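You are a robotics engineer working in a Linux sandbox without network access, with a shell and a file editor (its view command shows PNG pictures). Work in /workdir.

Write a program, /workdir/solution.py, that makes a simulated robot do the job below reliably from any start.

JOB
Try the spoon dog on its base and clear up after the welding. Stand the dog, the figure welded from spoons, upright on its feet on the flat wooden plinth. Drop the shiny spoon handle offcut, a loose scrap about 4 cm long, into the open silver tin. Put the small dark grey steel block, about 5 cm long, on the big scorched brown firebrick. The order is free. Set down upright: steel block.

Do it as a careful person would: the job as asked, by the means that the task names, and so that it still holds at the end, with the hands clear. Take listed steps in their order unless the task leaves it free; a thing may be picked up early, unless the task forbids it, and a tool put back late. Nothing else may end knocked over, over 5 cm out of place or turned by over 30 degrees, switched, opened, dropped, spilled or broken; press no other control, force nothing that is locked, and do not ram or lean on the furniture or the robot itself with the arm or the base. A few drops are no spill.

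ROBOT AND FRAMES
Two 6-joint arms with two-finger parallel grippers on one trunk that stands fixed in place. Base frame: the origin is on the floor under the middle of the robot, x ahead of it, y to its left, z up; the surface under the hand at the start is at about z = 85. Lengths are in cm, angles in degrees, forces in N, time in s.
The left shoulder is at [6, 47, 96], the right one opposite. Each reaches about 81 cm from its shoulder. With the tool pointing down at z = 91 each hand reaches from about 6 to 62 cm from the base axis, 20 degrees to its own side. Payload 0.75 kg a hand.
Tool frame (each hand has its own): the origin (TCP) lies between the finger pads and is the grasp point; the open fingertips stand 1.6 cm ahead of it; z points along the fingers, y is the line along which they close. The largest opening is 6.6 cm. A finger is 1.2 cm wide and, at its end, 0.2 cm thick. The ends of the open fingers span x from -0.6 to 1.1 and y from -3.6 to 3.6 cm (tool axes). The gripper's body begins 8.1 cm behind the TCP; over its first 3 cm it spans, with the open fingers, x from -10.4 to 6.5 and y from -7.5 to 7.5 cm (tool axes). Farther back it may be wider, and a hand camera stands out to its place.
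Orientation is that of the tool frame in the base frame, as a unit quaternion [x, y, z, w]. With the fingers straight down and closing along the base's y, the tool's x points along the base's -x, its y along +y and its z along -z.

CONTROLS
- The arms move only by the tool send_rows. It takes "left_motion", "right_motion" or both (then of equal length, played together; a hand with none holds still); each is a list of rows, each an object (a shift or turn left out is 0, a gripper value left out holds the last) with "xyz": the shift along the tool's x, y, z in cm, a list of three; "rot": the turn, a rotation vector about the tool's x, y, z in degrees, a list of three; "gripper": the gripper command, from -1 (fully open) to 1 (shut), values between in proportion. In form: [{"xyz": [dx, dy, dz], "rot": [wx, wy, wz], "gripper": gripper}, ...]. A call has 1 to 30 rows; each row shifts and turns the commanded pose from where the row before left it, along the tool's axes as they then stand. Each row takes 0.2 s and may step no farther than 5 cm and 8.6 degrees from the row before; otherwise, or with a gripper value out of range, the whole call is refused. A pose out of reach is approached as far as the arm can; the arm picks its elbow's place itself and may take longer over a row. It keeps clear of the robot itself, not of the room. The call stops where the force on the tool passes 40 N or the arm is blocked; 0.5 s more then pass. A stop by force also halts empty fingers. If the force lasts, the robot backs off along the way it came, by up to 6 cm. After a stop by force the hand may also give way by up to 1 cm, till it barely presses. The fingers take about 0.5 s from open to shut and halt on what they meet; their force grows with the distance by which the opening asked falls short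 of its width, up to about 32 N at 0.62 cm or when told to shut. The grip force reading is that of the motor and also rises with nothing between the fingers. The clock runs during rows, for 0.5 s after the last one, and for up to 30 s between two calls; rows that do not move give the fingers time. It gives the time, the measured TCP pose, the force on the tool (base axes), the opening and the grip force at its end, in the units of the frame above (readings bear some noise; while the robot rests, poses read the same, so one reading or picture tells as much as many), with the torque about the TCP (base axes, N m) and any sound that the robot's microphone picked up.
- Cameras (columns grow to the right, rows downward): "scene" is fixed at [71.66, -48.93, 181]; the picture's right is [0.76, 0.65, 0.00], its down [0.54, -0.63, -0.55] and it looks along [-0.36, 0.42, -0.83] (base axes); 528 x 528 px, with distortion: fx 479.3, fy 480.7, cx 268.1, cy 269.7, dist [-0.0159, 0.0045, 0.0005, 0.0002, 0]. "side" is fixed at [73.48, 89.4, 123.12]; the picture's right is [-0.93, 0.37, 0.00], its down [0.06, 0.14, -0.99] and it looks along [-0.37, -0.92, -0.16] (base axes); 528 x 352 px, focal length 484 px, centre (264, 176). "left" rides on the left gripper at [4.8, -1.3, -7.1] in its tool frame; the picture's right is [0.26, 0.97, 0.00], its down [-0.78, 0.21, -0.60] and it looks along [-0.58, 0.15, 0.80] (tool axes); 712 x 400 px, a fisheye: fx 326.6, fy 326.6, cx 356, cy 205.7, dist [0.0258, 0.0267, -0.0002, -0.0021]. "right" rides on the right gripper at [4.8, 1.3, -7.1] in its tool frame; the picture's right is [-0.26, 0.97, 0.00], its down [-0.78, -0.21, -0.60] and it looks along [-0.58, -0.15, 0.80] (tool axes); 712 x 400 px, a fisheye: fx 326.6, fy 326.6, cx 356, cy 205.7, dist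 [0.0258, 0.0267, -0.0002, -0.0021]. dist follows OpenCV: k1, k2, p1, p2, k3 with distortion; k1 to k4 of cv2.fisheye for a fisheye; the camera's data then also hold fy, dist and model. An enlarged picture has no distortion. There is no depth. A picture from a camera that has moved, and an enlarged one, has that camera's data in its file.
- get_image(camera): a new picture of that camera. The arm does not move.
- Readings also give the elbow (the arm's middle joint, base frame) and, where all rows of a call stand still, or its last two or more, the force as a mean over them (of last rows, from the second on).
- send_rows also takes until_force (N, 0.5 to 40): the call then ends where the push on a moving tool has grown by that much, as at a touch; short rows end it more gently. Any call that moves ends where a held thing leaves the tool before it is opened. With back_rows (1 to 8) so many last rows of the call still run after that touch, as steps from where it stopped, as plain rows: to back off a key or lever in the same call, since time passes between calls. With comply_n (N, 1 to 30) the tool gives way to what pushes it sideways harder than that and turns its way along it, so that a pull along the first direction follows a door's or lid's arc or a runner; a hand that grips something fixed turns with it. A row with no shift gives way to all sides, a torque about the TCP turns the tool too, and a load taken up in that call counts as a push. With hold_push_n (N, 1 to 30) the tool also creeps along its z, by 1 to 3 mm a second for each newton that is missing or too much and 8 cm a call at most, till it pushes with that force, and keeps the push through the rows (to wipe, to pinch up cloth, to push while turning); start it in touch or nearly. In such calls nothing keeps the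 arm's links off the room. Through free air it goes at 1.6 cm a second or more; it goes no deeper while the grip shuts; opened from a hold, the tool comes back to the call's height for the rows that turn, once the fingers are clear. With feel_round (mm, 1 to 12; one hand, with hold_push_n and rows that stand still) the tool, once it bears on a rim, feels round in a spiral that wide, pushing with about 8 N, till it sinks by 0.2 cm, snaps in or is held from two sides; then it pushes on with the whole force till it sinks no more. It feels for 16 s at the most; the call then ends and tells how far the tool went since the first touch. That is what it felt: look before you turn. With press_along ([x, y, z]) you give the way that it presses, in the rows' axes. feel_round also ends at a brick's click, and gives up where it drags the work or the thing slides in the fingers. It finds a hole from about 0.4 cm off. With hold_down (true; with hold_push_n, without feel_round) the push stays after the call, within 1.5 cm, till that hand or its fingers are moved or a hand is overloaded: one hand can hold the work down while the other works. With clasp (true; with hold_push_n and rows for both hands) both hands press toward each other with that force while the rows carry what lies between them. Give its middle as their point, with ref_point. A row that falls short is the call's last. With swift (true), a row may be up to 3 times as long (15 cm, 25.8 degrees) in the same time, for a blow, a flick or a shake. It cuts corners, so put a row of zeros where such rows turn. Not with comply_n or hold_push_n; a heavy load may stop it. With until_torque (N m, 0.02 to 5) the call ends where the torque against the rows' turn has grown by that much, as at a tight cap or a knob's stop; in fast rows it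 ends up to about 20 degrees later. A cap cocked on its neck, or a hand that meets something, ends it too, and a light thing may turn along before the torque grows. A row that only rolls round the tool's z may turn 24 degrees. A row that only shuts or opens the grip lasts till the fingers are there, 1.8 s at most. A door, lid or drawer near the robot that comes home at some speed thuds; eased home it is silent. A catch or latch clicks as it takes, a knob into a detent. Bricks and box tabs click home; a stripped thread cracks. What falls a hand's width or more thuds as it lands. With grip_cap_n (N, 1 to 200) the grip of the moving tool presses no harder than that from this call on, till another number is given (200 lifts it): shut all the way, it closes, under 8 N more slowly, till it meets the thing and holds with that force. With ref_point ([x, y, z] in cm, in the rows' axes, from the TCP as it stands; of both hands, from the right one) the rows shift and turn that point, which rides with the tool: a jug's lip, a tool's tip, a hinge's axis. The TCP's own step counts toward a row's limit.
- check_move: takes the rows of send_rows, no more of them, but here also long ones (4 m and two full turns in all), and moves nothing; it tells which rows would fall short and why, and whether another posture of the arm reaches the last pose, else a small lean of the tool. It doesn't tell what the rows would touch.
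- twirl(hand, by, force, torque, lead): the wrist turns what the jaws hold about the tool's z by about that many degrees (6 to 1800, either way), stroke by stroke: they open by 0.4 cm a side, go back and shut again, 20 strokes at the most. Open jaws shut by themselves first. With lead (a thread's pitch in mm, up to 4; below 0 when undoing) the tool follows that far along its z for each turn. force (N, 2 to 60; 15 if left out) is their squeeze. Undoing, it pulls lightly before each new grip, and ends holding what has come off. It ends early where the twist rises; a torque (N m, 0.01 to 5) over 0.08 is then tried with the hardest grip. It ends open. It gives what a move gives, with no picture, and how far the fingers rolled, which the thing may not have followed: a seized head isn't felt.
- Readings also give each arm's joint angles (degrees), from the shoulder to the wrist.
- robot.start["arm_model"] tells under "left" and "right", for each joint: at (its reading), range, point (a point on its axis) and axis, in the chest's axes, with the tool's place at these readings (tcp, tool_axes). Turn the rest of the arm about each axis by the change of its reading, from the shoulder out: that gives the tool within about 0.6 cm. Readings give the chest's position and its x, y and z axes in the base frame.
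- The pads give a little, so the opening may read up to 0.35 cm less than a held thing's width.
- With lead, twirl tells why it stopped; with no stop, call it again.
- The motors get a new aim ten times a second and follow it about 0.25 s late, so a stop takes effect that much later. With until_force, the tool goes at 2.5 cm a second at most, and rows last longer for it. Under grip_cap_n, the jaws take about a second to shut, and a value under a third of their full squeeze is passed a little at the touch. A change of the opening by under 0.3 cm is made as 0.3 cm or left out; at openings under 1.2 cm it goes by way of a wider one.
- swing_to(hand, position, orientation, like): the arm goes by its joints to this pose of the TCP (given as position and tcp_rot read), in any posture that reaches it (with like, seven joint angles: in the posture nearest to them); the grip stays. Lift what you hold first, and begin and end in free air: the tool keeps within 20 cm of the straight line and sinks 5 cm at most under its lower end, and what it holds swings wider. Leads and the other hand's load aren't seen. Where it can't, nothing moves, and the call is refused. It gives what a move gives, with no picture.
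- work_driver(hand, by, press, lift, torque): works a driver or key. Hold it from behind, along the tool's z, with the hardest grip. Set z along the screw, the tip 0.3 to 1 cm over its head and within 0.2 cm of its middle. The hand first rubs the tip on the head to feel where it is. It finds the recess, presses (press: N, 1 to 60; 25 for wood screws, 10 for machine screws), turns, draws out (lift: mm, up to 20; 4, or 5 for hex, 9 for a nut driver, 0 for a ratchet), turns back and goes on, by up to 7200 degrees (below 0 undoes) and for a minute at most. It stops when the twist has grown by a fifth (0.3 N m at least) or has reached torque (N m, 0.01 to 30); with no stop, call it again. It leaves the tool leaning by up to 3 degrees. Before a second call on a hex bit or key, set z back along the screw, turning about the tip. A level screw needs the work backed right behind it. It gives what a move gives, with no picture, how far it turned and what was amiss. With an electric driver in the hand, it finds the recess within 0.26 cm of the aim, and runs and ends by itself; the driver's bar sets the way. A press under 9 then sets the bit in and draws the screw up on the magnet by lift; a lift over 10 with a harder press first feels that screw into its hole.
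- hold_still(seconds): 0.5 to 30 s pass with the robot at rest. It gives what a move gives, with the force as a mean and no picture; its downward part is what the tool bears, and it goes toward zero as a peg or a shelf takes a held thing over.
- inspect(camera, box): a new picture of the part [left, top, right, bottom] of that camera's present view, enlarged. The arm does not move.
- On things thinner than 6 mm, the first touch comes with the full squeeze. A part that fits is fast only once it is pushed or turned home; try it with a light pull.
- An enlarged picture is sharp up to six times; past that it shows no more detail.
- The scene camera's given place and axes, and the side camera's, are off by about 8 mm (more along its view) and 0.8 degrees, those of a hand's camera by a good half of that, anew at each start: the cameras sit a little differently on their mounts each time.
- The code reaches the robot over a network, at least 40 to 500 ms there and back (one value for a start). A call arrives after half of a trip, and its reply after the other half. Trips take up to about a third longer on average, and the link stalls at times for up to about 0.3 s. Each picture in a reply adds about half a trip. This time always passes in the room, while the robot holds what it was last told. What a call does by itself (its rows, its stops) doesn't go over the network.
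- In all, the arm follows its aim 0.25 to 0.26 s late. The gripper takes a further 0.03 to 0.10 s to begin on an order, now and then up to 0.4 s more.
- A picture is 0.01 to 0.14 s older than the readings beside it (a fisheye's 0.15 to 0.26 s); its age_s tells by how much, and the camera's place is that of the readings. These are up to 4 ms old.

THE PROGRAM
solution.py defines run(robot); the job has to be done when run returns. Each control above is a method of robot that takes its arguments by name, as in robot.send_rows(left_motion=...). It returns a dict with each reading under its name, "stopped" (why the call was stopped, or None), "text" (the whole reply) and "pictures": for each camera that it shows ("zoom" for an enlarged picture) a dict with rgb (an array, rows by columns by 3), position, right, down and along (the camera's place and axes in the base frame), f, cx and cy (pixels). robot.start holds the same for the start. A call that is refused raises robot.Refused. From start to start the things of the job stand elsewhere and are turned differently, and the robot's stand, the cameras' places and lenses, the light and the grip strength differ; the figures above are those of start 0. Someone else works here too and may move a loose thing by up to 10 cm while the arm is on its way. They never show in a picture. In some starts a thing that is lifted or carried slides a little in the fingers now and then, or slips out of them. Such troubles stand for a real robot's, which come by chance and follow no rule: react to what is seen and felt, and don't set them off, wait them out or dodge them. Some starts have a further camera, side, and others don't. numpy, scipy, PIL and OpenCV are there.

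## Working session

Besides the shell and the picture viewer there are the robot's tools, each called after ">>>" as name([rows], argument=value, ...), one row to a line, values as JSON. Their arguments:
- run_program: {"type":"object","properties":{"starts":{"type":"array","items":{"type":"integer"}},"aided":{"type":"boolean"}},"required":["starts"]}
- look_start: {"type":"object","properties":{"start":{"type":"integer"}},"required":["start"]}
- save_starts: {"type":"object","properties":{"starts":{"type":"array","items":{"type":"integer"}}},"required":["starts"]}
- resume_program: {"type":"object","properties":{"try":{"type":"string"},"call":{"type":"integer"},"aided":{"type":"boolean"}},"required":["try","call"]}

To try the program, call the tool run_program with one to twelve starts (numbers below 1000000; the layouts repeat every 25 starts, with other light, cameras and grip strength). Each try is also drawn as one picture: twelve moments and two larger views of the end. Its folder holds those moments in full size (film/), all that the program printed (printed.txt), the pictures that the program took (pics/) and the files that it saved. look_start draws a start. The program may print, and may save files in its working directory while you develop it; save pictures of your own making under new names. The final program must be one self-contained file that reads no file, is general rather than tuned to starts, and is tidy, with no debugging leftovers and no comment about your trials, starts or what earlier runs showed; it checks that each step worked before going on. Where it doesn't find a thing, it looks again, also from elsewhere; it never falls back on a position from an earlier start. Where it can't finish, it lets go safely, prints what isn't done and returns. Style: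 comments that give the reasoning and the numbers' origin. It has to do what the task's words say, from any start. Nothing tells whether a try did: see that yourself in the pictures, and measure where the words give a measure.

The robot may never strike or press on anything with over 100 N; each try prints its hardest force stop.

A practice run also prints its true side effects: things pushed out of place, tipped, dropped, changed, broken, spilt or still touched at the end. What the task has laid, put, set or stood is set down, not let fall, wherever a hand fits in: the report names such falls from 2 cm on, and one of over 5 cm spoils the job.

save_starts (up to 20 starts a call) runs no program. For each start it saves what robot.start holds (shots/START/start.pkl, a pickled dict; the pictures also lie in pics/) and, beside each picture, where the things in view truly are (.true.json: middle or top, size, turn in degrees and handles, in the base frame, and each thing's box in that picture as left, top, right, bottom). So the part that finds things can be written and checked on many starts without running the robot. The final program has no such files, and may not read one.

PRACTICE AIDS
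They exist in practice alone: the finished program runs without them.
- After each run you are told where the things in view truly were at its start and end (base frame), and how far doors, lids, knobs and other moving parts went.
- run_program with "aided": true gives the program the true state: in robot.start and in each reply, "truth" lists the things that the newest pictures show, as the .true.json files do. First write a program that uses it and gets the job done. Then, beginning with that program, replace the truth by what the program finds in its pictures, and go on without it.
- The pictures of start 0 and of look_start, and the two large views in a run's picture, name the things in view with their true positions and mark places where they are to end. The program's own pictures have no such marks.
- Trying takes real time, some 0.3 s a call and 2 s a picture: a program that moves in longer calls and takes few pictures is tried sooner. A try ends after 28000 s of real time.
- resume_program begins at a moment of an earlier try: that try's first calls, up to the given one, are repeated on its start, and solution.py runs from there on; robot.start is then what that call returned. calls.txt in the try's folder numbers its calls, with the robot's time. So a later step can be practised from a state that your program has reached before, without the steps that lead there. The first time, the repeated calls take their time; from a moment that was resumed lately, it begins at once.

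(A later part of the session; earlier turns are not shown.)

```bash
cd /workdir && wc -l src/*.py && cat src/g_job.py
```

```text
   157 src/a_geometry.py
   233 src/b_shapes.py
   307 src/c_vision.py
   233 src/d_arm.py
   411 src/e_room.py
   254 src/f_plans.py
   394 src/g_job.py
  1989 total


# ----------------------------------------------------------------------- job

PINCH = np.array([0.4, 0, 0.9])  # the middle of the pads, in the tool frame
REARING = 9.0  # degrees by which the dog is tipped back to be set down on its heels


class Lost(Trouble):
    """A thing has to be sought anew."""

    def __init__(self, shape):
        super().__init__(f"the {shape.name} is not where it should be")
        self.shape = shape


def pitch(T):
    """Degrees by which a shape's front end hangs down."""
    return -np.degrees(np.arcsin(T[2, 0]))


def pitched(T, about, degrees):
    """The pose T, turned nose down about one of its own points."""
    return T @ pose(about) @ pose(axes=turn(Y, degrees)) @ pose(-np.asarray(about))


class Job:
    """The steps of the job, each with its check."""

    def __init__(self, robot):
        self.room = Room(robot)
        self.binned = False
        self.failed = {shape: [] for shape in BASES}

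    # ---- finding

    def survey(self):
        """Find the plate and the big things with the fixed camera, and the small ones with the hands' help."""
        room = self.room
        for arm in room.arms:  # out of the fixed camera's way, well above everything
            arm.follow([arm.home], 4)
        for swing in (0, 30, -30):  # an arm may hide the plate even so
            for arm in room.arms if swing else ():
                arm.follow([pose(arm.shoulder, turn(Z, swing * arm.sign)) @ shifted(arm.home, -arm.shoulder)], 4)
            views = room.find_plate(room.tiles())
            if views:
                break
        else:
            raise Trouble("the welding plate is not in sight")
        for shape, floor in ((TIN, BENCH), (DOG, PLATE_TOP), (PLINTH, PLATE_TOP), (BRICK, PLATE_TOP)):
            room.seek(shape, views, floors=[floor])
        room.bench.draw([view.without(room.parts(room.at)) for view in views])
        for arm, T in self.lookouts()[:2]:
            room.go(arm, T)
            views.append(arm.look(room.bench))
        for shape in (BLOCK, OFFCUT):
            room.seek(shape, views, floors=[PLATE_TOP])

    def lookouts(self):
        """Hand poses above everything from which to look over the bench, the most useful first."""
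        middle = self.room.bench.plate[:3, 3]
        # Place from the plate's middle, azimuth and tilt. A hand camera sees nothing behind
        # itself, so the first two stand over the plate's rear edge. The dog is 18.3 cm tall.
        spots = [(-16.5, -10, 0, 0), (-16.5, 16, 0, 0), (-12, 4, 0, 0), (-10, 28, -40, 0), (-10, -22, 40, 0),
                 (0, 14, 0, 15), (0, -10, 0, 15), (12, 16, 0, 30), (12, -12, 0, 30)]
        found = []
        for k, (x, y, azimuth, tilt) in enumerate(spots):
            arm = self.room.arms[1 - k if k < 2 else int(middle[1] + y < 0)]
            found.append((arm, reachable(arm, pose(middle + (x, y, 26), pointing(azimuth, tilt)))))
        return found

    def find(self, shape):
        """Look for a thing from one place after another.

        Much on the bench looks like a small thing from afar. So one is sought first where
        the fixed camera's picture has changed, then round where it was, then all over.
        """
        room = self.room
        last = room.at.get(shape)
        room.park(room.arms)
        tiles = room.tiles()
        room.review([other for other in room.at if other is not shape], tiles)
        changes = room.changes(tiles) if shape.small and last is not None else ()
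        room.upset = None if last is None else shape
        if room.seek(shape, tiles, last, 30, among=changes) and not shape.small:
            return
        lookouts = self.lookouts()
        if shape in room.at:  # a hand camera sees best what lies some 10 cm ahead of the fingers
            lookouts.sort(key=lambda one: np.hypot(*(one[1][:2, 3] + (10, 0) - room.at[shape][:2, 3])))
        for k, (arm, T) in enumerate(lookouts[:3] + lookouts):
            if k == 3 and shape.small:  # the three nearest lookouts did not find it near its last place
                last, changes, room.upset = None, (), None
            if room.route(arm, arm.tool, T, arm.gap)[1]:
                room.go(arm, T)
                views = tiles + [arm.look(room.bench)]
                if room.seek(shape, views, last, 30, among=changes):
                    return
                if changes and room.seek(shape, views, last, 10):  # the fixed camera may not see where it lies
                    return
        room.at.pop(shape, None)
        raise Trouble(f"the {shape.name} is nowhere to be seen")

    def views(self, arm, dog_rests=False):
        """What the fixed camera sees round the fingers, and what the hand sees.

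        A level hand may see too little of the bench to tell where it is; then the dog tells.
        """
        room = self.room
        hand = arm.look(room.bench)
        close = room.close_up(arm.tool[:3, 3] - 3 * Z, 24)
        if dog_rests and not arm.located and room.review([DOG], [close]).get(DOG, True):
            hand = arm.place(hand, partial(locate_by, DOG, room.at[DOG]))
        return [close, hand]

    def moved(self, since):
        """The things, of those given with their earlier poses, that someone has moved."""
        return [shape for shape, T in since.items() if displaced(shape, T, self.room.at[shape])
                or shape.rest(T) is not shape.rest(self.room.at[shape])]

    def in_fingers(self, arm, shape, views):
        """Find a thing that is between the fingers; it may have slid or swung there."""
        T = self.room.at[shape]
        pinch = apply(inverse(T) @ arm.tool, PINCH)
        guesses = [pitched(T @ pose(slide), pinch, angle) for angle in range(-42, 43, 3)
                   for slide in (0 * X, X, -X, -0.5 * Z)]
        guesses += [pitched(T, (shape.soles[:, 0].max(), 0, 0), angle) for angle in range(3, 45, 3)]
        guesses = sorted(guesses, key=lambda guess: -score(shape, views, guess))[:3] + [T]
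        fits = [settle(shape, views, guess, (0.5, 0.5, 0.5, 0.06, 0.06, 0.06)) for guess in guesses]
        best, T = max(((score(shape, views, fit) + 0.1 * shape.enough * (fit is fits[-1]), fit) for fit in fits),
                      key=lambda match: match[0])
        self.debug = best, self.room.at[shape]
        found = best > 0.7 * shape.enough  # the fingers hide and shade a part of it
        if found:
            self.room.at[shape] = T
        return found

    # ---- handling

    def take(self, shape, leg):
        """Come up to the thing in stages, looking at each, and pinch it."""
        room, (arm, hold, _, _) = self.room, leg
        planned = dict(room.at)
        arm.open_to(hold.opening)
        room.go(arm, reachable(arm, backed(room.at[shape] @ hold.grip, 7)))
        for stage, distance in enumerate((3, 0, 0, 0, 0)):
            seen = room.review(room.at if stage < 2 else [shape], self.views(arm, shape is DOG))
            if not seen.get(shape, stage > 0):  # close up, the fingers may hide it
                raise Lost(shape)
            room.upset = None
            moved = self.moved(planned)
            if moved:
                raise Trouble(f"the {moved[0].name} is not where it was")
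            aim = backed(room.at[shape] @ hold.grip, distance)
            # Near enough is a third of the pads' width and a fifth of their length.
            if stage >= 2 and (np.abs((inverse(arm.tool) @ aim)[:3, 3]) < (0.4, 0.3, 0.25)).all():
                break
            if not arm.move(aim, 0.3 if distance else 0.18, 0.7):
                raise Trouble(f"the hand was stopped near the {shape.name}")
        if not arm.shut():
            raise Trouble(f"the fingers were stopped at the {shape.name}")
        if not arm.holding:
            raise Trouble(f"the fingers closed past the {shape.name}")

    def under(self, shape):
        """Where a thing that is in the air would lie if it came straight down."""
        T = self.room.at[shape]
        return shape.resting(T, self.room.ground(apply(T, shape.soles.mean(0)), shape))

    def grip(self, shape, arm):
        """The tool's pose in the thing's frame."""
        return inverse(self.room.at[shape]) @ arm.tool

    def with_load(self, shape, arm, move, *args):
        """Make a move with a thing in the hand, and keep track of the thing."""
        grip = self.grip(shape, arm)
        result = move(*args)
        self.room.at[shape] = arm.tool @ inverse(grip)
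        # The dog's back can slide in behind the pads, where shut fingers still carry it.
        if not arm.holding and not (shape is DOG and self.in_fingers(arm, DOG, self.views(arm))):
            self.room.at[shape] = self.under(shape)
            raise Lost(shape)
        return result

    def carry(self, shape, leg):
        """Bring the thing over the end of its leg, and return that leg as it then is."""
        room, arm, base, stops = self.room, leg.arm, BASES[shape], 0
        for _ in range(8):
            others = {other: T for other, T in room.at.items() if other is not shape}
            aim = self.over_end(shape, leg)
            arrived = self.with_load(shape, arm, room.travel, arm, aim, shape, self.grip(shape, arm))
            stops += not arrived
            if stops == 3:
                raise Trouble(f"the {arm.side} arm is stopped on its way with the {shape.name}")
            views = self.views(arm)
            self.in_fingers(arm, shape, views)
            if not room.review(others, views).get(base) and arrived and leg.last:  # moved, or hidden by the hand
                if not room.seek(base, [room.close_up(others[base][:3, 3], 32)], others[base]):
                    raise Lost(base)
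            aim = self.over_end(shape, leg)
            lowest = aim if shape is OFFCUT and leg.last else shifted(aim, -LIFT * Z)
            cramped = room.clearance(arm, lowest, arm.gap, room.obstacles(but=shape)).min() < -0.7
            if self.moved(others) or cramped or arm.slack(aim) < -2:
                leg = Planner(room, shape, holder=(arm, leg.hold._replace(grip=self.grip(shape, arm)))).leg()
            elif arrived and apart(arm.tool, aim)[0] < 1 and apart(arm.tool, aim)[1] < 4:
                return leg
        raise Trouble(f"the {shape.name} does not stay still in the fingers")

    def over_end(self, shape, leg):
        """The tool's pose before it lets go or lowers the thing, for the grip as it now is."""
        if shape is OFFCUT and leg.last:
            return leg.target
        place, grip = leg.target @ inverse(leg.hold.grip), self.grip(shape, leg.arm)
        if shape is DOG and lean(place) < 5:
            reared = pitched(place, apply(grip, PINCH), -REARING)
            place = shifted(reared, (place[2, 3] - apply(reared, DOG.soles)[:, 2].min()) * Z)
        return shifted(place @ grip, LIFT * Z)

    def drop(self, arm):
        """Let the offcut fall into the tin."""
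        room = self.room
        if depth_in(room.parts([TIN])[0], room.parts([OFFCUT])[0]).min() < 0.5:
            raise Trouble("the offcut is not over the tin's mouth")
        arm.open_to(3)
        if self.in_fingers(arm, OFFCUT, self.views(arm)):
            arm.open_to(FULL_GAP)
        del room.at[OFFCUT]
        self.binned = True

    def set_down(self, shape, leg):
        """Stand the thing on what is under it, and let go once it rests there."""
        room, arm = self.room, leg.arm
        rest = shifted(self.over_end(shape, leg), -LIFT * Z)
        if shape is DOG and lean(room.at[DOG]) < 20:
            self.with_load(shape, arm, arm.move, shifted(rest, 0.4 * Z), 0.2, 0.3, 2)
            self.let_down(arm)
        else:
            self.with_load(shape, arm, arm.move, shifted(rest, 0.8 * Z), 0.25, 0.4, 2)
            self.with_load(shape, arm, arm.press, rest, 4)  # twice the block's weight
            arm.relax()
        arm.open_to(leg.hold.opening)
        room.at[shape] = self.under(shape)

    def let_down(self, arm):
        """Ease the dog from its heels onto its soles.

        Its weight is so near its toes that the least rocking throws it on its nose. So the
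        fingers open while it still rears; it lies on the lower one, which then sinks slowly.
        """
        room, gap = self.room, 2.0
        arm.open_to(gap)
        heels = DOG.soles[:, 0].min()
        room.at[DOG] = pitched(shifted(room.at[DOG], -0.4 * Z), (heels, 0, 0), 3)  # as the finger gives way
        for _ in range(3):
            self.in_fingers(arm, DOG, self.views(arm))
            T = room.at[DOG]
            back = apply(T, DOG_PINCH)[2] - (DOG_PINCH[0] - heels) * T[2, 0]  # its height once the dog is level
            sink = apply(arm.tool, PINCH)[2] - back
            if sink < 0.4 and abs(pitch(T)) < 1.5:
                return
            arm.follow([shifted(arm.tool, -np.clip(sink, 0.3, 2) * Z)], 0.05)
            room.at[DOG] = pitched(T, DOG_PINCH, -pitch(T))
            room.at[DOG][2, 3] = back - DOG_PINCH[2]

    def withdraw(self, arm):
        """Draw the open hand back along its fingers."""
        arm.follow([reachable(arm, backed(arm.tool, distance)) for distance in (3, 7)], 1.0)

    def done(self, shape):
        """Whether a thing, as last seen, is where it belongs: upright, and wholly and well on its base."""
        if shape is OFFCUT:
            return self.binned
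        room, base = self.room, BASES[shape]
        if shape not in room.at or base not in room.at:
            return False
        T, corners = room.at[shape], room.parts([base])[0]
        return (abs(T[2, 3] - room.top(base)) < 0.5 and lean(T) < 5
                and stands_on(corners, shape, T, 0.1) and depth_in(corners, T[:3, 3]) > 2.5)

    def put_back(self, shape, leg, origin):
        """Take the tool back to its origin and leave the thing there or, with no way there, where it is."""
        arm, hold = leg.arm, leg.hold._replace(grip=self.grip(shape, leg.arm))

        def grounded(T):
            corners = apply(T @ inverse(hold.grip), shape.outermost)
            return Leg(arm, hold, shifted(T, -(corners[:, 2] - self.room.ground(corners)).min() * Z), False)

        try:
            leg = self.carry(shape, grounded(origin))
        except Trouble:
            leg = grounded(arm.tool)
        if arm.holding:
            self.leave(shape, leg)

    def leave(self, shape, leg):
        if shape is OFFCUT and leg.last:
            self.drop(leg.arm)
        else:
            self.set_down(shape, leg)

    def shift(self, shape, leg):
        """Take the thing, carry it and leave it; whatever happens, the hand ends open and drawn back."""
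        room, arm = self.room, leg.arm
        origin = None
        try:
            self.take(shape, leg)
            origin = arm.tool
            self.leave(shape, self.carry(shape, leg))
        except Trouble:
            if origin is not None and arm.holding:
                self.put_back(shape, leg, origin)
            raise
        finally:
            arm.open_to(max(arm.gap, leg.hold.opening))
            self.withdraw(arm)
        if shape in room.at and not room.review([shape], self.views(arm)).get(shape):
            raise Lost(shape)

    def deliver(self, shape):
        """Get one thing to its base, in at most six carries or attempts."""
        room = self.room
        for _ in range(6):
            for needed in (BASES[shape], shape):
                if needed not in room.at and not self.done(shape):
                    self.find(needed)
            if self.done(shape):
                return
            try:
                leg = Planner(room, shape, self.failed[shape]).leg()
            except Trouble:  # it may not lie where it is thought to
                self.find(shape)
                leg = Planner(room, shape, self.failed[shape]).leg()
            try:
                self.shift(shape, leg)
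            except Trouble as trouble:
                print(trouble)
                self.failed[shape].append(leg)
                if isinstance(trouble, Lost):
                    self.find(trouble.shape)

    def order(self):
        """The things still to do, in the order that plans best: each may be in another's way."""
        plans = {}

        def rehearsal(order):
            room, total, shifts = copy.copy(self.room), 0, set()
            room.at = dict(room.at)
            for k, shape in enumerate(order):
                key = shape, frozenset(shifts)
                if key not in plans:
                    known = shape in room.at and BASES[shape] in room.at
                    plans[key] = Planner(room, shape).plan() if known else (np.inf, None)
                cost, legs = plans[key]
                total += cost if legs else 100 - k  # what cannot be done yet is best left till last
                if legs:
                    shifts.add(shape)
                    room.at[shape] = legs[-1].target @ inverse(legs[-1].hold.grip)
                    if shape is OFFCUT:
                        del room.at[shape]
            return total

        return min(permutations(shape for shape in BASES if not self.done(shape)), key=rehearsal)

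    def check(self):
        """With the hands clear, look once more at what has been set down or dropped."""
        room = self.room
        room.park(room.arms)
        tiles = room.tiles()
        seen = room.review(room.at, tiles)
        if self.binned and TIN in room.at:  # the tin's floor is out of sight, but an offcut that missed it is not
            room.upset = OFFCUT
            self.binned = not room.seek(OFFCUT, tiles, room.at[TIN], 18, among=room.changes(tiles))
        for shape in (DOG, BLOCK):
            if not seen.get(shape) and self.done(shape):
                self.find(shape)
        room.park(room.arms)


def run(robot):
    job = Job(robot)
    try:
        job.survey()
        for _ in range(2):  # what cannot be done at first may be once the rest is out of the way
            for shape in job.order():
                try:
                    job.deliver(shape)
                except Trouble as trouble:
                    print(trouble)
            job.check()
            if all(job.done(shape) for shape in BASES):
                break
    except Trouble as trouble:
        print(trouble)
    for shape, base in BASES.items():
        print(f"{shape.name} to the {base.name}: {'done' if job.done(shape) else 'NOT done'}")
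```

```bash
cd /workdir && cat src/e_room.py
```

```text
# ---------------------------------------------------------------------- room


class Trouble(Exception):
    """A step did not work; the text says what was seen or felt."""


CUBE = np.array(list(product((0, 1), repeat=3)))
# The gripper's body as boxes in the tool frame: finger rail, wrist, motor and camera.
BOXES = np.array([(-3.5, -7.5, -11.5, 3.2, 7.5, -8.1), (-3.5, -3.5, -23.5, 3.5, 3.5, -8.1),
                  (-10.5, -2.5, -14, -3, 2.5, -8.1), (3, -3, -10.5, 6.5, 3, -6.4)])
BODY = BOXES[:, None, :3] + CUBE * (BOXES[:, 3:] - BOXES[:, :3])[:, None]
FINGER_FACES = [ConvexHull(part).equations for part in finger_parts(0)[1::2]]
LINK_RADIUS = 4.5
TURRET, TURRET_TOP = 12.0, 106.0  # an arm's foot and turret are 11 cm round and end a little over the shoulder
CEILING = 140.0  # for the wrist; the bench lamp's head hangs at about 145
LIFT = 1.5  # a thing is carried this high over where it is taken and set down


class Room:
    """The arms, the bench and where the things were last seen."""

    def __init__(self, robot):
        self.robot = robot
        self.arms = [Arm(robot, side) for side in ("left", "right")]
        self.overview = View(robot.start["pictures"]["scene"])
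        self.correction = np.eye(4)  # of the fixed camera's pose
        self.bench = None
        self.at = {}
        self.first = []  # the fixed camera's tiles before anything was touched
        self.upset = None  # a thing that was lost from sight or hand, and may lie any way up

    # ---- seeing

    def robot_parts(self):
        """Hands and links (7 cm thick) as convex parts, to be left out of the fixed camera's pictures."""
        parts = []
        for arm in self.arms:
            tool = arm.tool
            parts += [apply(tool, part) for part in list(BODY) + finger_parts(arm.gap)]
            joints = forward(arm.foot, arm.posture(tool))[1][1:4]
            parts += [np.vstack([p + (2 * CUBE - 1) * 3.5 for p in pair]) for pair in zip(joints, joints[1:])]
        return parts

    def enlarged(self, box):
        view = View(self.robot.inspect(camera="scene", box=[int(b) for b in box])["pictures"]["zoom"])
        return view.at(self.correction @ view.frame).without(self.robot_parts(), margin=6)

    def tiles(self):
        """The bench within the arms' reach, through the fixed camera, about three times enlarged."""
        uv = self.overview.project(filled(rectangle(55, 110) + [50, 0], BENCH, 4))
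        size = np.array(self.overview.open.shape[::-1])
        boxes = [np.r_[low, low + 0.36 * size] for low in 0.32 * size * np.indices((3, 3)).reshape(2, -1).T]
        return [self.enlarged(b) for b in boxes if ((uv > b[:2] + 10) & (uv < b[2:] - 10)).all(1).sum() > 3]

    def changes(self, tiles):
        """The parts of the tiles that look otherwise than at first. Grain makes under 4 %, a thing 30 %."""
        views = [copy.copy(tile) for tile in tiles]
        for view, first in zip(views, self.first):
            sharp, soft = (cv2.GaussianBlur(view.tone - first.tone, (0, 0), width) for width in (1.5, 6))
            changed = np.linalg.norm(sharp - soft, axis=-1) > 0.12  # light and shadows change softly
            shown = cv2.erode(view.open * first.open, np.ones((13, 13)))
            view.open = view.open & cv2.dilate(changed * shown, np.ones((21, 21)))
        return views

    def close_up(self, point, radius):
        """The fixed camera's enlarged picture of what is round a point."""
        camera = self.overview.at(self.correction @ self.overview.frame)
        size = np.array(camera.open.shape[::-1])
        half = min(radius * camera.focal[0] / np.linalg.norm(point - camera.eye), size.min() / 2)
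        middle = np.clip(camera.project(point), half, size - half)
        return self.enlarged(np.r_[middle - half, middle + half])

    def parts(self, shapes):
        return [apply(self.at[shape], part) for shape in shapes if shape in self.at for part in shape.parts]

    def top(self, shape):
        return apply(self.at[shape], shape.outermost)[:, 2].max()

    def floor(self, shape):
        """The height of what a thing lies on."""
        levels = np.unique(self.ground(self.bench.grid[::20, ::20], shape))
        T = self.at[shape]
        return levels[np.abs(levels - (T @ inverse(shape.rest(T).frame))[2, 3]).argmin()]

    def ground(self, points, shape=None):
        """The height at which a shape would rest at these points."""
        z = self.bench.height(points)
        for slab in (PLINTH, BRICK):
            if slab in self.at and shape not in (PLINTH, BRICK, TIN):
                z = np.where(depth_in(self.parts([slab])[0], points) > 0, self.top(slab), z)
        return z

    def unhidden(self, views, shape, floor, near):
        """The views less what is tall enough, and near enough to the camera, to hide this thing."""
        taller = self.parts(other for other in self.at
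                            if other is not shape and self.top(other) > floor + shape.height - 0.5)
        clear = []
        for view in views:
            far = np.inf if near is None else np.linalg.norm(near[:3, 3] - view.eye) + shape.radius
            sight = view.frame[:3, 2] if near is None else near[:3, 3] - view.eye
            clear.append(view.without(part for part in taller if ((part - view.eye) @ sight > 0).all()
                                      and np.linalg.norm(part - view.eye, axis=1).min() < far))
        return clear

    def seek(self, shape, views, near=None, within=13.0, floors=None, among=()):
        """Find a shape in the views, near a pose or anywhere, and note it. True if it is there.

        With among, only places that one of these views shows come into question, and what
        looked like the thing there from the first counts against them.
        """
        spots = self.bench.grid[5::10, 5::10].reshape(-1, 3)
        if near is not None:
            spots = spots[np.hypot(*(spots - near[:3, 3])[:, :2].T) < within]
        elif shape is not TIN:  # the others belong on the plate; farther off lie things much like them
            spots = spots[depth_in(self.bench.corners, spots) > -8]
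        spots = np.c_[spots[:, :2], self.ground(spots, shape)]
        last = shape.rests[0] if near is None else shape.rest(near)
        matches = []
        for floor in floors or np.unique(spots[:, 2]):
            here = spots[np.abs(spots[:, 2] - floor) < 0.3]
            for other in self.at:  # two things cannot stand in one place
                if other not in (shape, DOG) and self.top(other) > floor + 0.5 > self.floor(other):
                    here = here[depth_in(self.parts([other])[0], here) < -0.25 * shape.radius]
            if among and len(here):
                here = here[np.any([view.shows(view.project(here + shape.height / 2 * Z))
                                    for view in self.unhidden(among, shape, floor, None)], 0)]
            clear = self.unhidden(views, shape, floor, near)
            for rest in shape.rests if shape is self.upset else [last]:
                frame, look, hooked = rest
                if hooked:  # a hole leaves it little play
                    guesses, spread = self.bench.hooks(here, rest), (0.2, 0.2, 0.05, 0.02, 0.02, 0.1)
                else:
                    count = 6 + len(here) // 60 if shape.small else 6
                    guesses = search(look, clear, floor, here, count) if len(here) else []
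                    if near is not None and rest is last:
                        guesses += [T for T in [near @ inverse(frame)] if abs(T[2, 3] - floor) < 0.6]
                    # A fallen thing has several rests a few degrees apart.
                    spread = (1, 1, 0.03, 1e-3, 1e-3, 0.2) if look is shape else (1, 1, 0.1, 0.04, 0.04, 0.2)
                for T in (settle(look, clear, guess, spread) for guess in guesses):
                    stale = max(0, score(look, self.first, T) - 0.15) if among else 0
                    matches.append((score(look, clear, T) - stale, T @ frame))
        self.debug = sorted(matches, key=lambda match: -match[0])
        believed = []
        for value, T in matches:
            # It takes less to believe that a thing is where it was (bare plate scores under half
            # of enough), and of two matches that which is placed or turned as before is likelier.
            T = T if near is None else facing(shape, T, near)
            still = near is not None and not displaced(shape, near, T)
            alike = near is not None and shape is not self.upset and (shape is TIN or apart(near, T)[1] < 25)
            if value >= (0.55 if still else 1) * shape.enough:
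                believed.append((value + 0.2 * (int(still) + alike) * shape.enough, T))
        if believed:
            T = max(believed, key=lambda match: match[0])[1]
            # Half hidden, a slab's outline can slide a centimetre onto the wrong edges for a gain of 0.06.
            kept = near is not None and shape in (BRICK, PLINTH) and (
                score(shape, clear, near) > score(shape, clear, T) - 0.08)
            self.at[shape] = near if kept else T
        return bool(believed)

    def review(self, shapes, views):
        """Look again for those of the things whose places are in view; returns whether each is there."""
        seen = {}
        for shape in sorted(shapes, key=lambda shape: -shape.radius):  # the big ones hide the others
            T, floor = self.at[shape], self.floor(shape)
            # A level outline tells little where it is seen from under 25 degrees above.
            steep = [view for view in views
                     if shape is DOG or unit(view.eye - np.r_[T[:2, 3], self.top(shape)])[2] > 0.42]
            shown = [view.shows(view.project(apply(T, shape.edges[:, :3]))).mean()
                     for view in self.unhidden(steep, shape, floor, T)]
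            if max(shown, default=0) > 0.3:
                seen[shape] = self.seek(shape, steep, T, floors=[floor])
        return seen

    def find_plate(self, views):
        """Find the plate, and by its known height and level correct the fixed camera."""
        anywhere = filled(rectangle(45, 120) + [42, 0], PLATE_TOP, 1.0)
        plinth = search(PLINTH, views, PLATE_TOP, anywhere, 1)[0]
        clear = [view.without([apply(plinth, PLINTH.parts[0])]) for view in views]
        # The holes repeat along the plate; that it carries the plinth tells which is which.
        spots = anywhere[depth_in(PLATE_CORNERS + plinth[:2, 3], anywhere) > 1.5]
        holes = PLATE.edges[np.hypot(*(np.abs(PLATE.edges[:, None, :2] - HOLES)).T).min(0) < 0.9]
        matches = []
        for guess in search(PLATE, clear, PLATE_TOP, spots, 4):
            def corrected(x):
                change = twisted(guess, np.r_[0, 0, x[:3], 0]) @ inverse(guess)
                return change, twisted(guess, np.r_[x[3:5], 0, 0, 0, x[5]])

            def scene(x, edges):
                change, plate = corrected(x)
                return [(view.at(change @ view.frame), carried(plate, edges)) for view in clear]

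            spread = [1.5, 0.015, 0.015, 2, 2, 0.05]  # the camera's height and lean; the plate's place and heading
            x = fit_edges(lambda x: scene(x, np.vstack([holes, PLATE.edges[::3]])), np.zeros(6), spread, 1.2, 0.15)
            x = fit_edges(lambda x: scene(x, np.vstack([holes, PLATE.edges[::6]])), x, spread, 0.5)
            change, plate = corrected(x)
            matches.append((score(PLATE, [view.at(change @ view.frame) for view in clear], plate), change, plate))
        best, change, plate = max(matches, key=lambda match: match[0])
        self.debug = sorted(matches, key=lambda match: -match[0])
        if best < PLATE.enough:
            return None
        self.correction, self.bench = change @ self.correction, Bench(plate)
        self.first = [view.at(change @ view.frame) for view in views]
        return list(self.first)

    # ---- keeping clear

    def obstacles(self, but=None):
        """Points of what the robot must not touch, in three sets: the dog, the tin, and the rest."""
        # The earth clamp bites the plate's rear left corner, its lever rising away from it.
        # Beside the plate stand bent spoons up to 12 cm tall; before it, nothing over 5 cm.
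        clamp = [(x, y, min(1.8 + 0.3 * (y - 26.6), 6)) for x in (-13.4, -11.6) for y in np.arange(26.6, 46, 1.0)]
        beside = [(x, side * y, 10.5) for x in range(-12, 20, 4) for y in range(40, 64, 4) for side in (-1, 1)]
        before = apply(self.bench.plate, [(x, y, 3) for x in range(20, 48, 4) for y in range(-52, 56, 4)])
        for shape in {BLOCK, OFFCUT} & set(self.at):  # where one of these has fallen, it lies in the open
            before = before[np.linalg.norm(before - self.at[shape][:3, 3], axis=1) > 12]
        bodies = {shape: apply(T, shape.body) for shape, T in self.at.items() if shape is not but}
        dog, tin = (bodies.pop(shape, np.zeros((1, 3))) for shape in (DOG, TIN))
        return dog, tin, np.vstack([apply(self.bench.plate, clamp + beside), before, *bodies.values()])

    def clearance(self, arm, T, gap, point_sets):
        """The arm's least distance from each set of points; all but the fingers count 1 cm fatter."""
        elbow, wrist = forward(arm.foot, arm.posture(T))[1][2:4]
        least = []
        for points in point_sets:
            p = (points - T[:3, 3]) @ T[:3, :3]
            p = p[np.linalg.norm(p + 9 * Z, axis=1) < 22]
            out = np.maximum(BOXES[:, :3] - p[:, None], p[:, None] - BOXES[:, 3:])
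            distances = [(np.linalg.norm(out.clip(0), axis=-1) + out.max(-1).clip(None, 0)).min(initial=9) - 1]
            p[:, 1] = np.abs(p[:, 1]) - gap / 2
            distances += [(p @ planes[:, :3].T + planes[:, 3]).max(1).min(initial=9) for planes in FINGER_FACES]
            along = ((points - elbow) @ (wrist - elbow) / FOREARM ** 2).clip(0, 1)
            off_forearm = np.linalg.norm(points - elbow - along[:, None] * (wrist - elbow), axis=1).min()
            least.append(min(distances + [off_forearm - LINK_RADIUS - 1]))
        # With the last set count the plate, the lamp, and the arm's own turret.
        corners = np.vstack([apply(T, BODY).reshape(-1, 3), wrist - LINK_RADIUS * Z])
        least[-1] = min(least[-1], corners[:, 2].min() - PLATE_TOP - 1, CEILING - wrist[2],
                        off_turret(arm, corners).min())
        return np.array(least)

    def hazards(self, arm, T, gap, held, grip):
        """For many tool poses: the distances from the three sets of obstacles, and a load's risk."""
        wrist, q = T[:, :3, 3] - HAND * T[:, :3, 2], np.radians(arm.posture(T) + [0, SET_OFF, 0, 0, 0, 0]).T
        elbow = arm.foot + UPPER_ARM * np.c_[np.sin(q[1]) * np.cos(q[0]), np.sin(q[1]) * np.sin(q[0]), np.cos(q[1])]
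        balls = hand_balls(gap)
        if held:  # a load may pass 1 cm closer than the hand, for it is carried slowly
            load = apply(inverse(grip), held.outermost)
            balls = np.vstack([np.c_[load, np.full(len(load), -1)], balls])
        hand = balls[:, :3] @ T[:, :3, :3].transpose(0, 2, 1) + T[:, None, :3, 3]
        centres = np.hstack([hand, np.linspace(wrist, elbow, 8, axis=1)])
        radii = np.r_[balls[:, 3], np.full(8, LINK_RADIUS + 1)]
        dog, tin, low = (nearness(points, centres, r).min(1)
                         for points, r in zip(self.obstacles(held), (radii.clip(0), radii.clip(0), radii)))
        above = centres[..., 2] - self.ground(centres)
        # The turret does not move and is well known, so 3 cm less room will do there.
        turret = (off_turret(arm, hand) - balls[:, 3] + 3).min(1)
        low = np.minimum.reduce([low, (above - radii).min(1), CEILING - wrist[:, 2], turret])
        if not held:
            return (dog, tin, low), 0
        # What slips tumbles the farther the higher it falls, and must not go over the bench's edge.
        fall, inside = above[:, :len(load)].min(1), centres[:, :len(load), 0].mean(1) - self.bench.rear
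        return (dog, tin, low), 0.4 * fall + 2 * (3 + 0.7 * fall - inside).clip(0)

    def route(self, arm, A, B, gap, held=None, grip=None):
        """The cost and the poses of the safest way from A to B; infinity and None if there is none.

        The ways tried are a few spines, each bent sideways and up over a lattice. The soft arm
        strays by up to 2.5 cm, so it keeps about twice that from the dog and the tin where it can.
        Costs are in cm of free way: a cm that grazes the dog counts as 40, the tin 24, the rest 16.
        """
        if held:
            feet = apply(A @ inverse(grip), held.outermost)
            A = shifted(A, max(0, LIFT - (feet[:, 2] - self.ground(feet)).min()) * Z)
        found = [(np.inf, None)]
        for spine in spines(arm, A, B, level=held in (DOG, BLOCK)):
            nodes, ends = lattice(arm, spine)
            T = nodes.reshape(-1, 4, 4)
            usable = np.flatnonzero(arm.slack(T) > min(*arm.slack(T[ends]), 0) - 4)  # 4 of the 7 degrees to spare
            rooms, danger = self.hazards(arm, T[usable], gap, held, grip)
            away = np.linalg.norm(T[usable, None, :3, 3] - T[ends, :3, 3], axis=-1)
            for room, wanted, weight in zip(rooms, (6, 4.5, 3.2), (40, 24, 16)):
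                # Near the two ends the way may be as tight as they are.
                least = np.minimum(1.5, (room[np.searchsorted(usable, ends)] - 0.5 + 0.2 * away).min(1))
                danger = danger + np.where(room < least, np.inf, weight * (1 - room / wanted).clip(0) ** 2)
            risk = np.full(len(T), np.inf)
            risk[usable] = danger
            found.append(cheapest_path(arm, nodes, risk, ends))
        self.debug = [round(f[0]) if f[1] else None for f in found[1:]]
        return cheapest(found)[0]

    def travel(self, arm, B, held=None, grip=None):
        """Go to B by a clear way, with the other arm out of it; slowly with a load. False if stopped."""
        if B is not arm.home:
            self.park(other for other in self.arms if other is not arm)
        _, way = self.route(arm, arm.tool, B, arm.gap, held, grip)
        if way is None:
            raise Trouble(f"the {arm.side} arm has no clear way")
        return arm.follow(way, 1.5 if held else 3.0)

    def go(self, arm, B):
        """Take an empty hand to B; after a stop the way is planned anew."""
        if not any(self.travel(arm, B) for _ in range(2)):
            raise Trouble(f"the {arm.side} arm is stopped on its way")

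    def park(self, arms):
        """Take the arms to their own sides, clear of the work and of the fixed camera's view."""
        for arm in arms:
            if apart(arm.tool, arm.home)[0] > 6:
                self.go(arm, arm.home)


def displaced(shape, A, B):
    """Whether two places of a thing differ by more than its finding can be off."""
    return np.linalg.norm(apply(A, shape.middle) - apply(B, shape.middle)) > 1.2


def facing(shape, T, earlier):
    """T or, for a thing that looks the same either way, T turned end for end if that is likelier."""
    frame, _, hooked = shape.rest(T)
    both = [T] if shape in (DOG, BRICK) or hooked else [T, T @ inverse(frame) @ pose(axes=turn(Z, 180)) @ frame]
    if shape is BLOCK and lean(T) > 45 > lean(earlier):  # it has toppled, and so its top leads
        return max(both, key=lambda U: U[:3, 2] @ (apply(U, shape.middle) - earlier[:3, 3]))
    return max(both, key=lambda U: U[:3, 0] @ earlier[:3, 0])


def cheapest(options):
    return sorted(options, key=lambda option: option[0])


def off_turret(arm, points):
    return np.maximum(np.linalg.norm((points - arm.foot)[..., :2], axis=-1) - TURRET, points[..., 2] - TURRET_TOP)


def hand_balls(gap):
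    """The hand as balls (x, y, z, radius) in the tool frame, about 1 cm fatter than it is."""
    balls = [(0.4 + 0.08 * z, side * (gap / 2 + 0.5 - 0.25 * z), z, 1.3 - 0.33 * z)
             for z in (1.2, 0, -1.5, -3.3, -5.8) for side in (-1, 1)]
    for low, high in BOXES.reshape(-1, 2, 3):
        counts = np.ceil((high - low) / 3.9).astype(int)
        cell = (high - low) / counts
        balls += [(*(low + cell * np.add(index, 0.5)), np.linalg.norm(cell) / 2) for index in np.ndindex(*counts)]
    return np.array(balls)


def nearness(points, centres, radii):
    """The balls' distances from the nearest of the points, or 6 where that is more."""
    distances = np.full(centres.shape[:-1], np.inf)
    near = centres[..., 2] - radii < points[:, 2].max() + 6
    distances[near] = cKDTree(points).query(centres[near], distance_upper_bound=6 + radii.max())[0]
    return np.minimum(distances - radii, 6)


def spines(arm, A, B, level):
    """Plain ways from A to B in steps of 2.5 cm: straight, turning evenly, early or late; or by the joints."""
    distance, angle = apart(A, B)
    twist, (first, last) = twist_between(A, B), arm.posture(np.array([A, B]))
    for start, share in ((0, 1), (0, 0.5), (0.5, 0.5)) if angle > 30 else ((0, 1),):
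        s = np.linspace(0, 1, 2 + int(max(distance / 2.5, angle / share / 9)))
        turned = ((s - start) / share).clip(0, 1)
        yield np.array([twisted(A, np.r_[a * twist[:3], b * twist[3:]]) for a, b in zip(s, turned)])
    if not level and distance + angle > 20:
        count = 2 + int(max(distance / 2.5, np.abs(last - first).max() / 7))
        yield np.array([A] + [forward(arm.foot, q)[0] for q in np.linspace(first, last, count)[1:-1]] + [B])


def lattice(arm, spine):
    """The spine's poses at several offsets to its side and heights, and the indices of its ends."""
    (A, B), offsets = spine[[0, -1], :3, 3], np.arange(-15, 15.1, 2.5)
    heights = min(A[2], B[2]) + np.r_[0:6, 6:18:2, 18:40:3]  # finest low down, where loads are carried
    heights = np.sort(np.r_[heights[(heights < 124) & (np.abs(heights - max(A[2], B[2])) > 0.4)], max(A[2], B[2])])
    nodes = np.tile(spine[:, None, None], (1, len(offsets), len(heights), 1, 1))
    nodes[..., :3, 3] += offsets[:, None, None] * unit(np.cross(B - A, Z))
    nodes[..., 2, 3] = heights
    nodes = reachable(arm, nodes)
    ends = [(k, len(offsets) // 2, np.abs(heights - spine[k, 2, 3]).argmin()) for k in (0, len(spine) - 1)]
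    for end in ends:
        nodes[end] = spine[end[0]]
    return nodes, np.ravel_multi_index(np.transpose(ends), nodes.shape[:3])


def cheapest_path(arm, nodes, risk, ends):
    """The cost and the poses of the way through a lattice on which length times risk is least."""
    T = nodes.reshape(-1, 4, 4)
    q, index = arm.posture(T), np.pad(np.arange(len(T)).reshape(nodes.shape[:3]), 1, constant_values=-1)
    pairs = np.vstack([np.c_[index.ravel(), np.roll(index, step, (0, 1, 2)).ravel()]
                       for step in product((0, -1), (-1, 0, 1), (-1, 0, 1)) if any(step)])
    i, j = pairs[(pairs >= 0).all(1) & np.isfinite(risk[pairs]).all(1)].T
    turning = np.abs(q[i] - q[j]).max(1)
    length = np.hypot(np.linalg.norm(T[i, :3, 3] - T[j, :3, 3], axis=1), turning / 5) + 0.01
    calm = turning < 18  # or the wrist would have to spin
    graph = csr_matrix(((length * (1 + (risk[i] + risk[j]) / 2))[calm], (i[calm], j[calm])), (len(T), len(T)))
    costs, before = dijkstra(graph, indices=ends[0], return_predecessors=True)
    if np.isinf(costs[ends[1]]):
        return np.inf, None
    path = [ends[1]]
    while path[0] != ends[0]:
        path.insert(0, before[path[0]])
    way = T[path]
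    way[1:-1, :3, 3] = (way[:-2, :3, 3] + 4 * way[1:-1, :3, 3] + way[2:, :3, 3]) / 6  # round the corners
    return costs[ends[1]], list(way)


def reachable(arm, T):
    """The tool pose (or poses) T, drawn level toward the shoulder till the 60.6 cm long arm is a little bent."""
    wrist = T[..., :3, 3] - HAND * T[..., :3, 2] - arm.foot
    excess = np.linalg.norm(wrist[..., :2], axis=-1) - np.sqrt(np.maximum(59.5 ** 2 - wrist[..., 2] ** 2, 1))
    T = T.copy()
    T[..., :3, 3] -= np.maximum(excess, 0)[..., None] * unit(wrist * [1, 1, 0])
    return T
```

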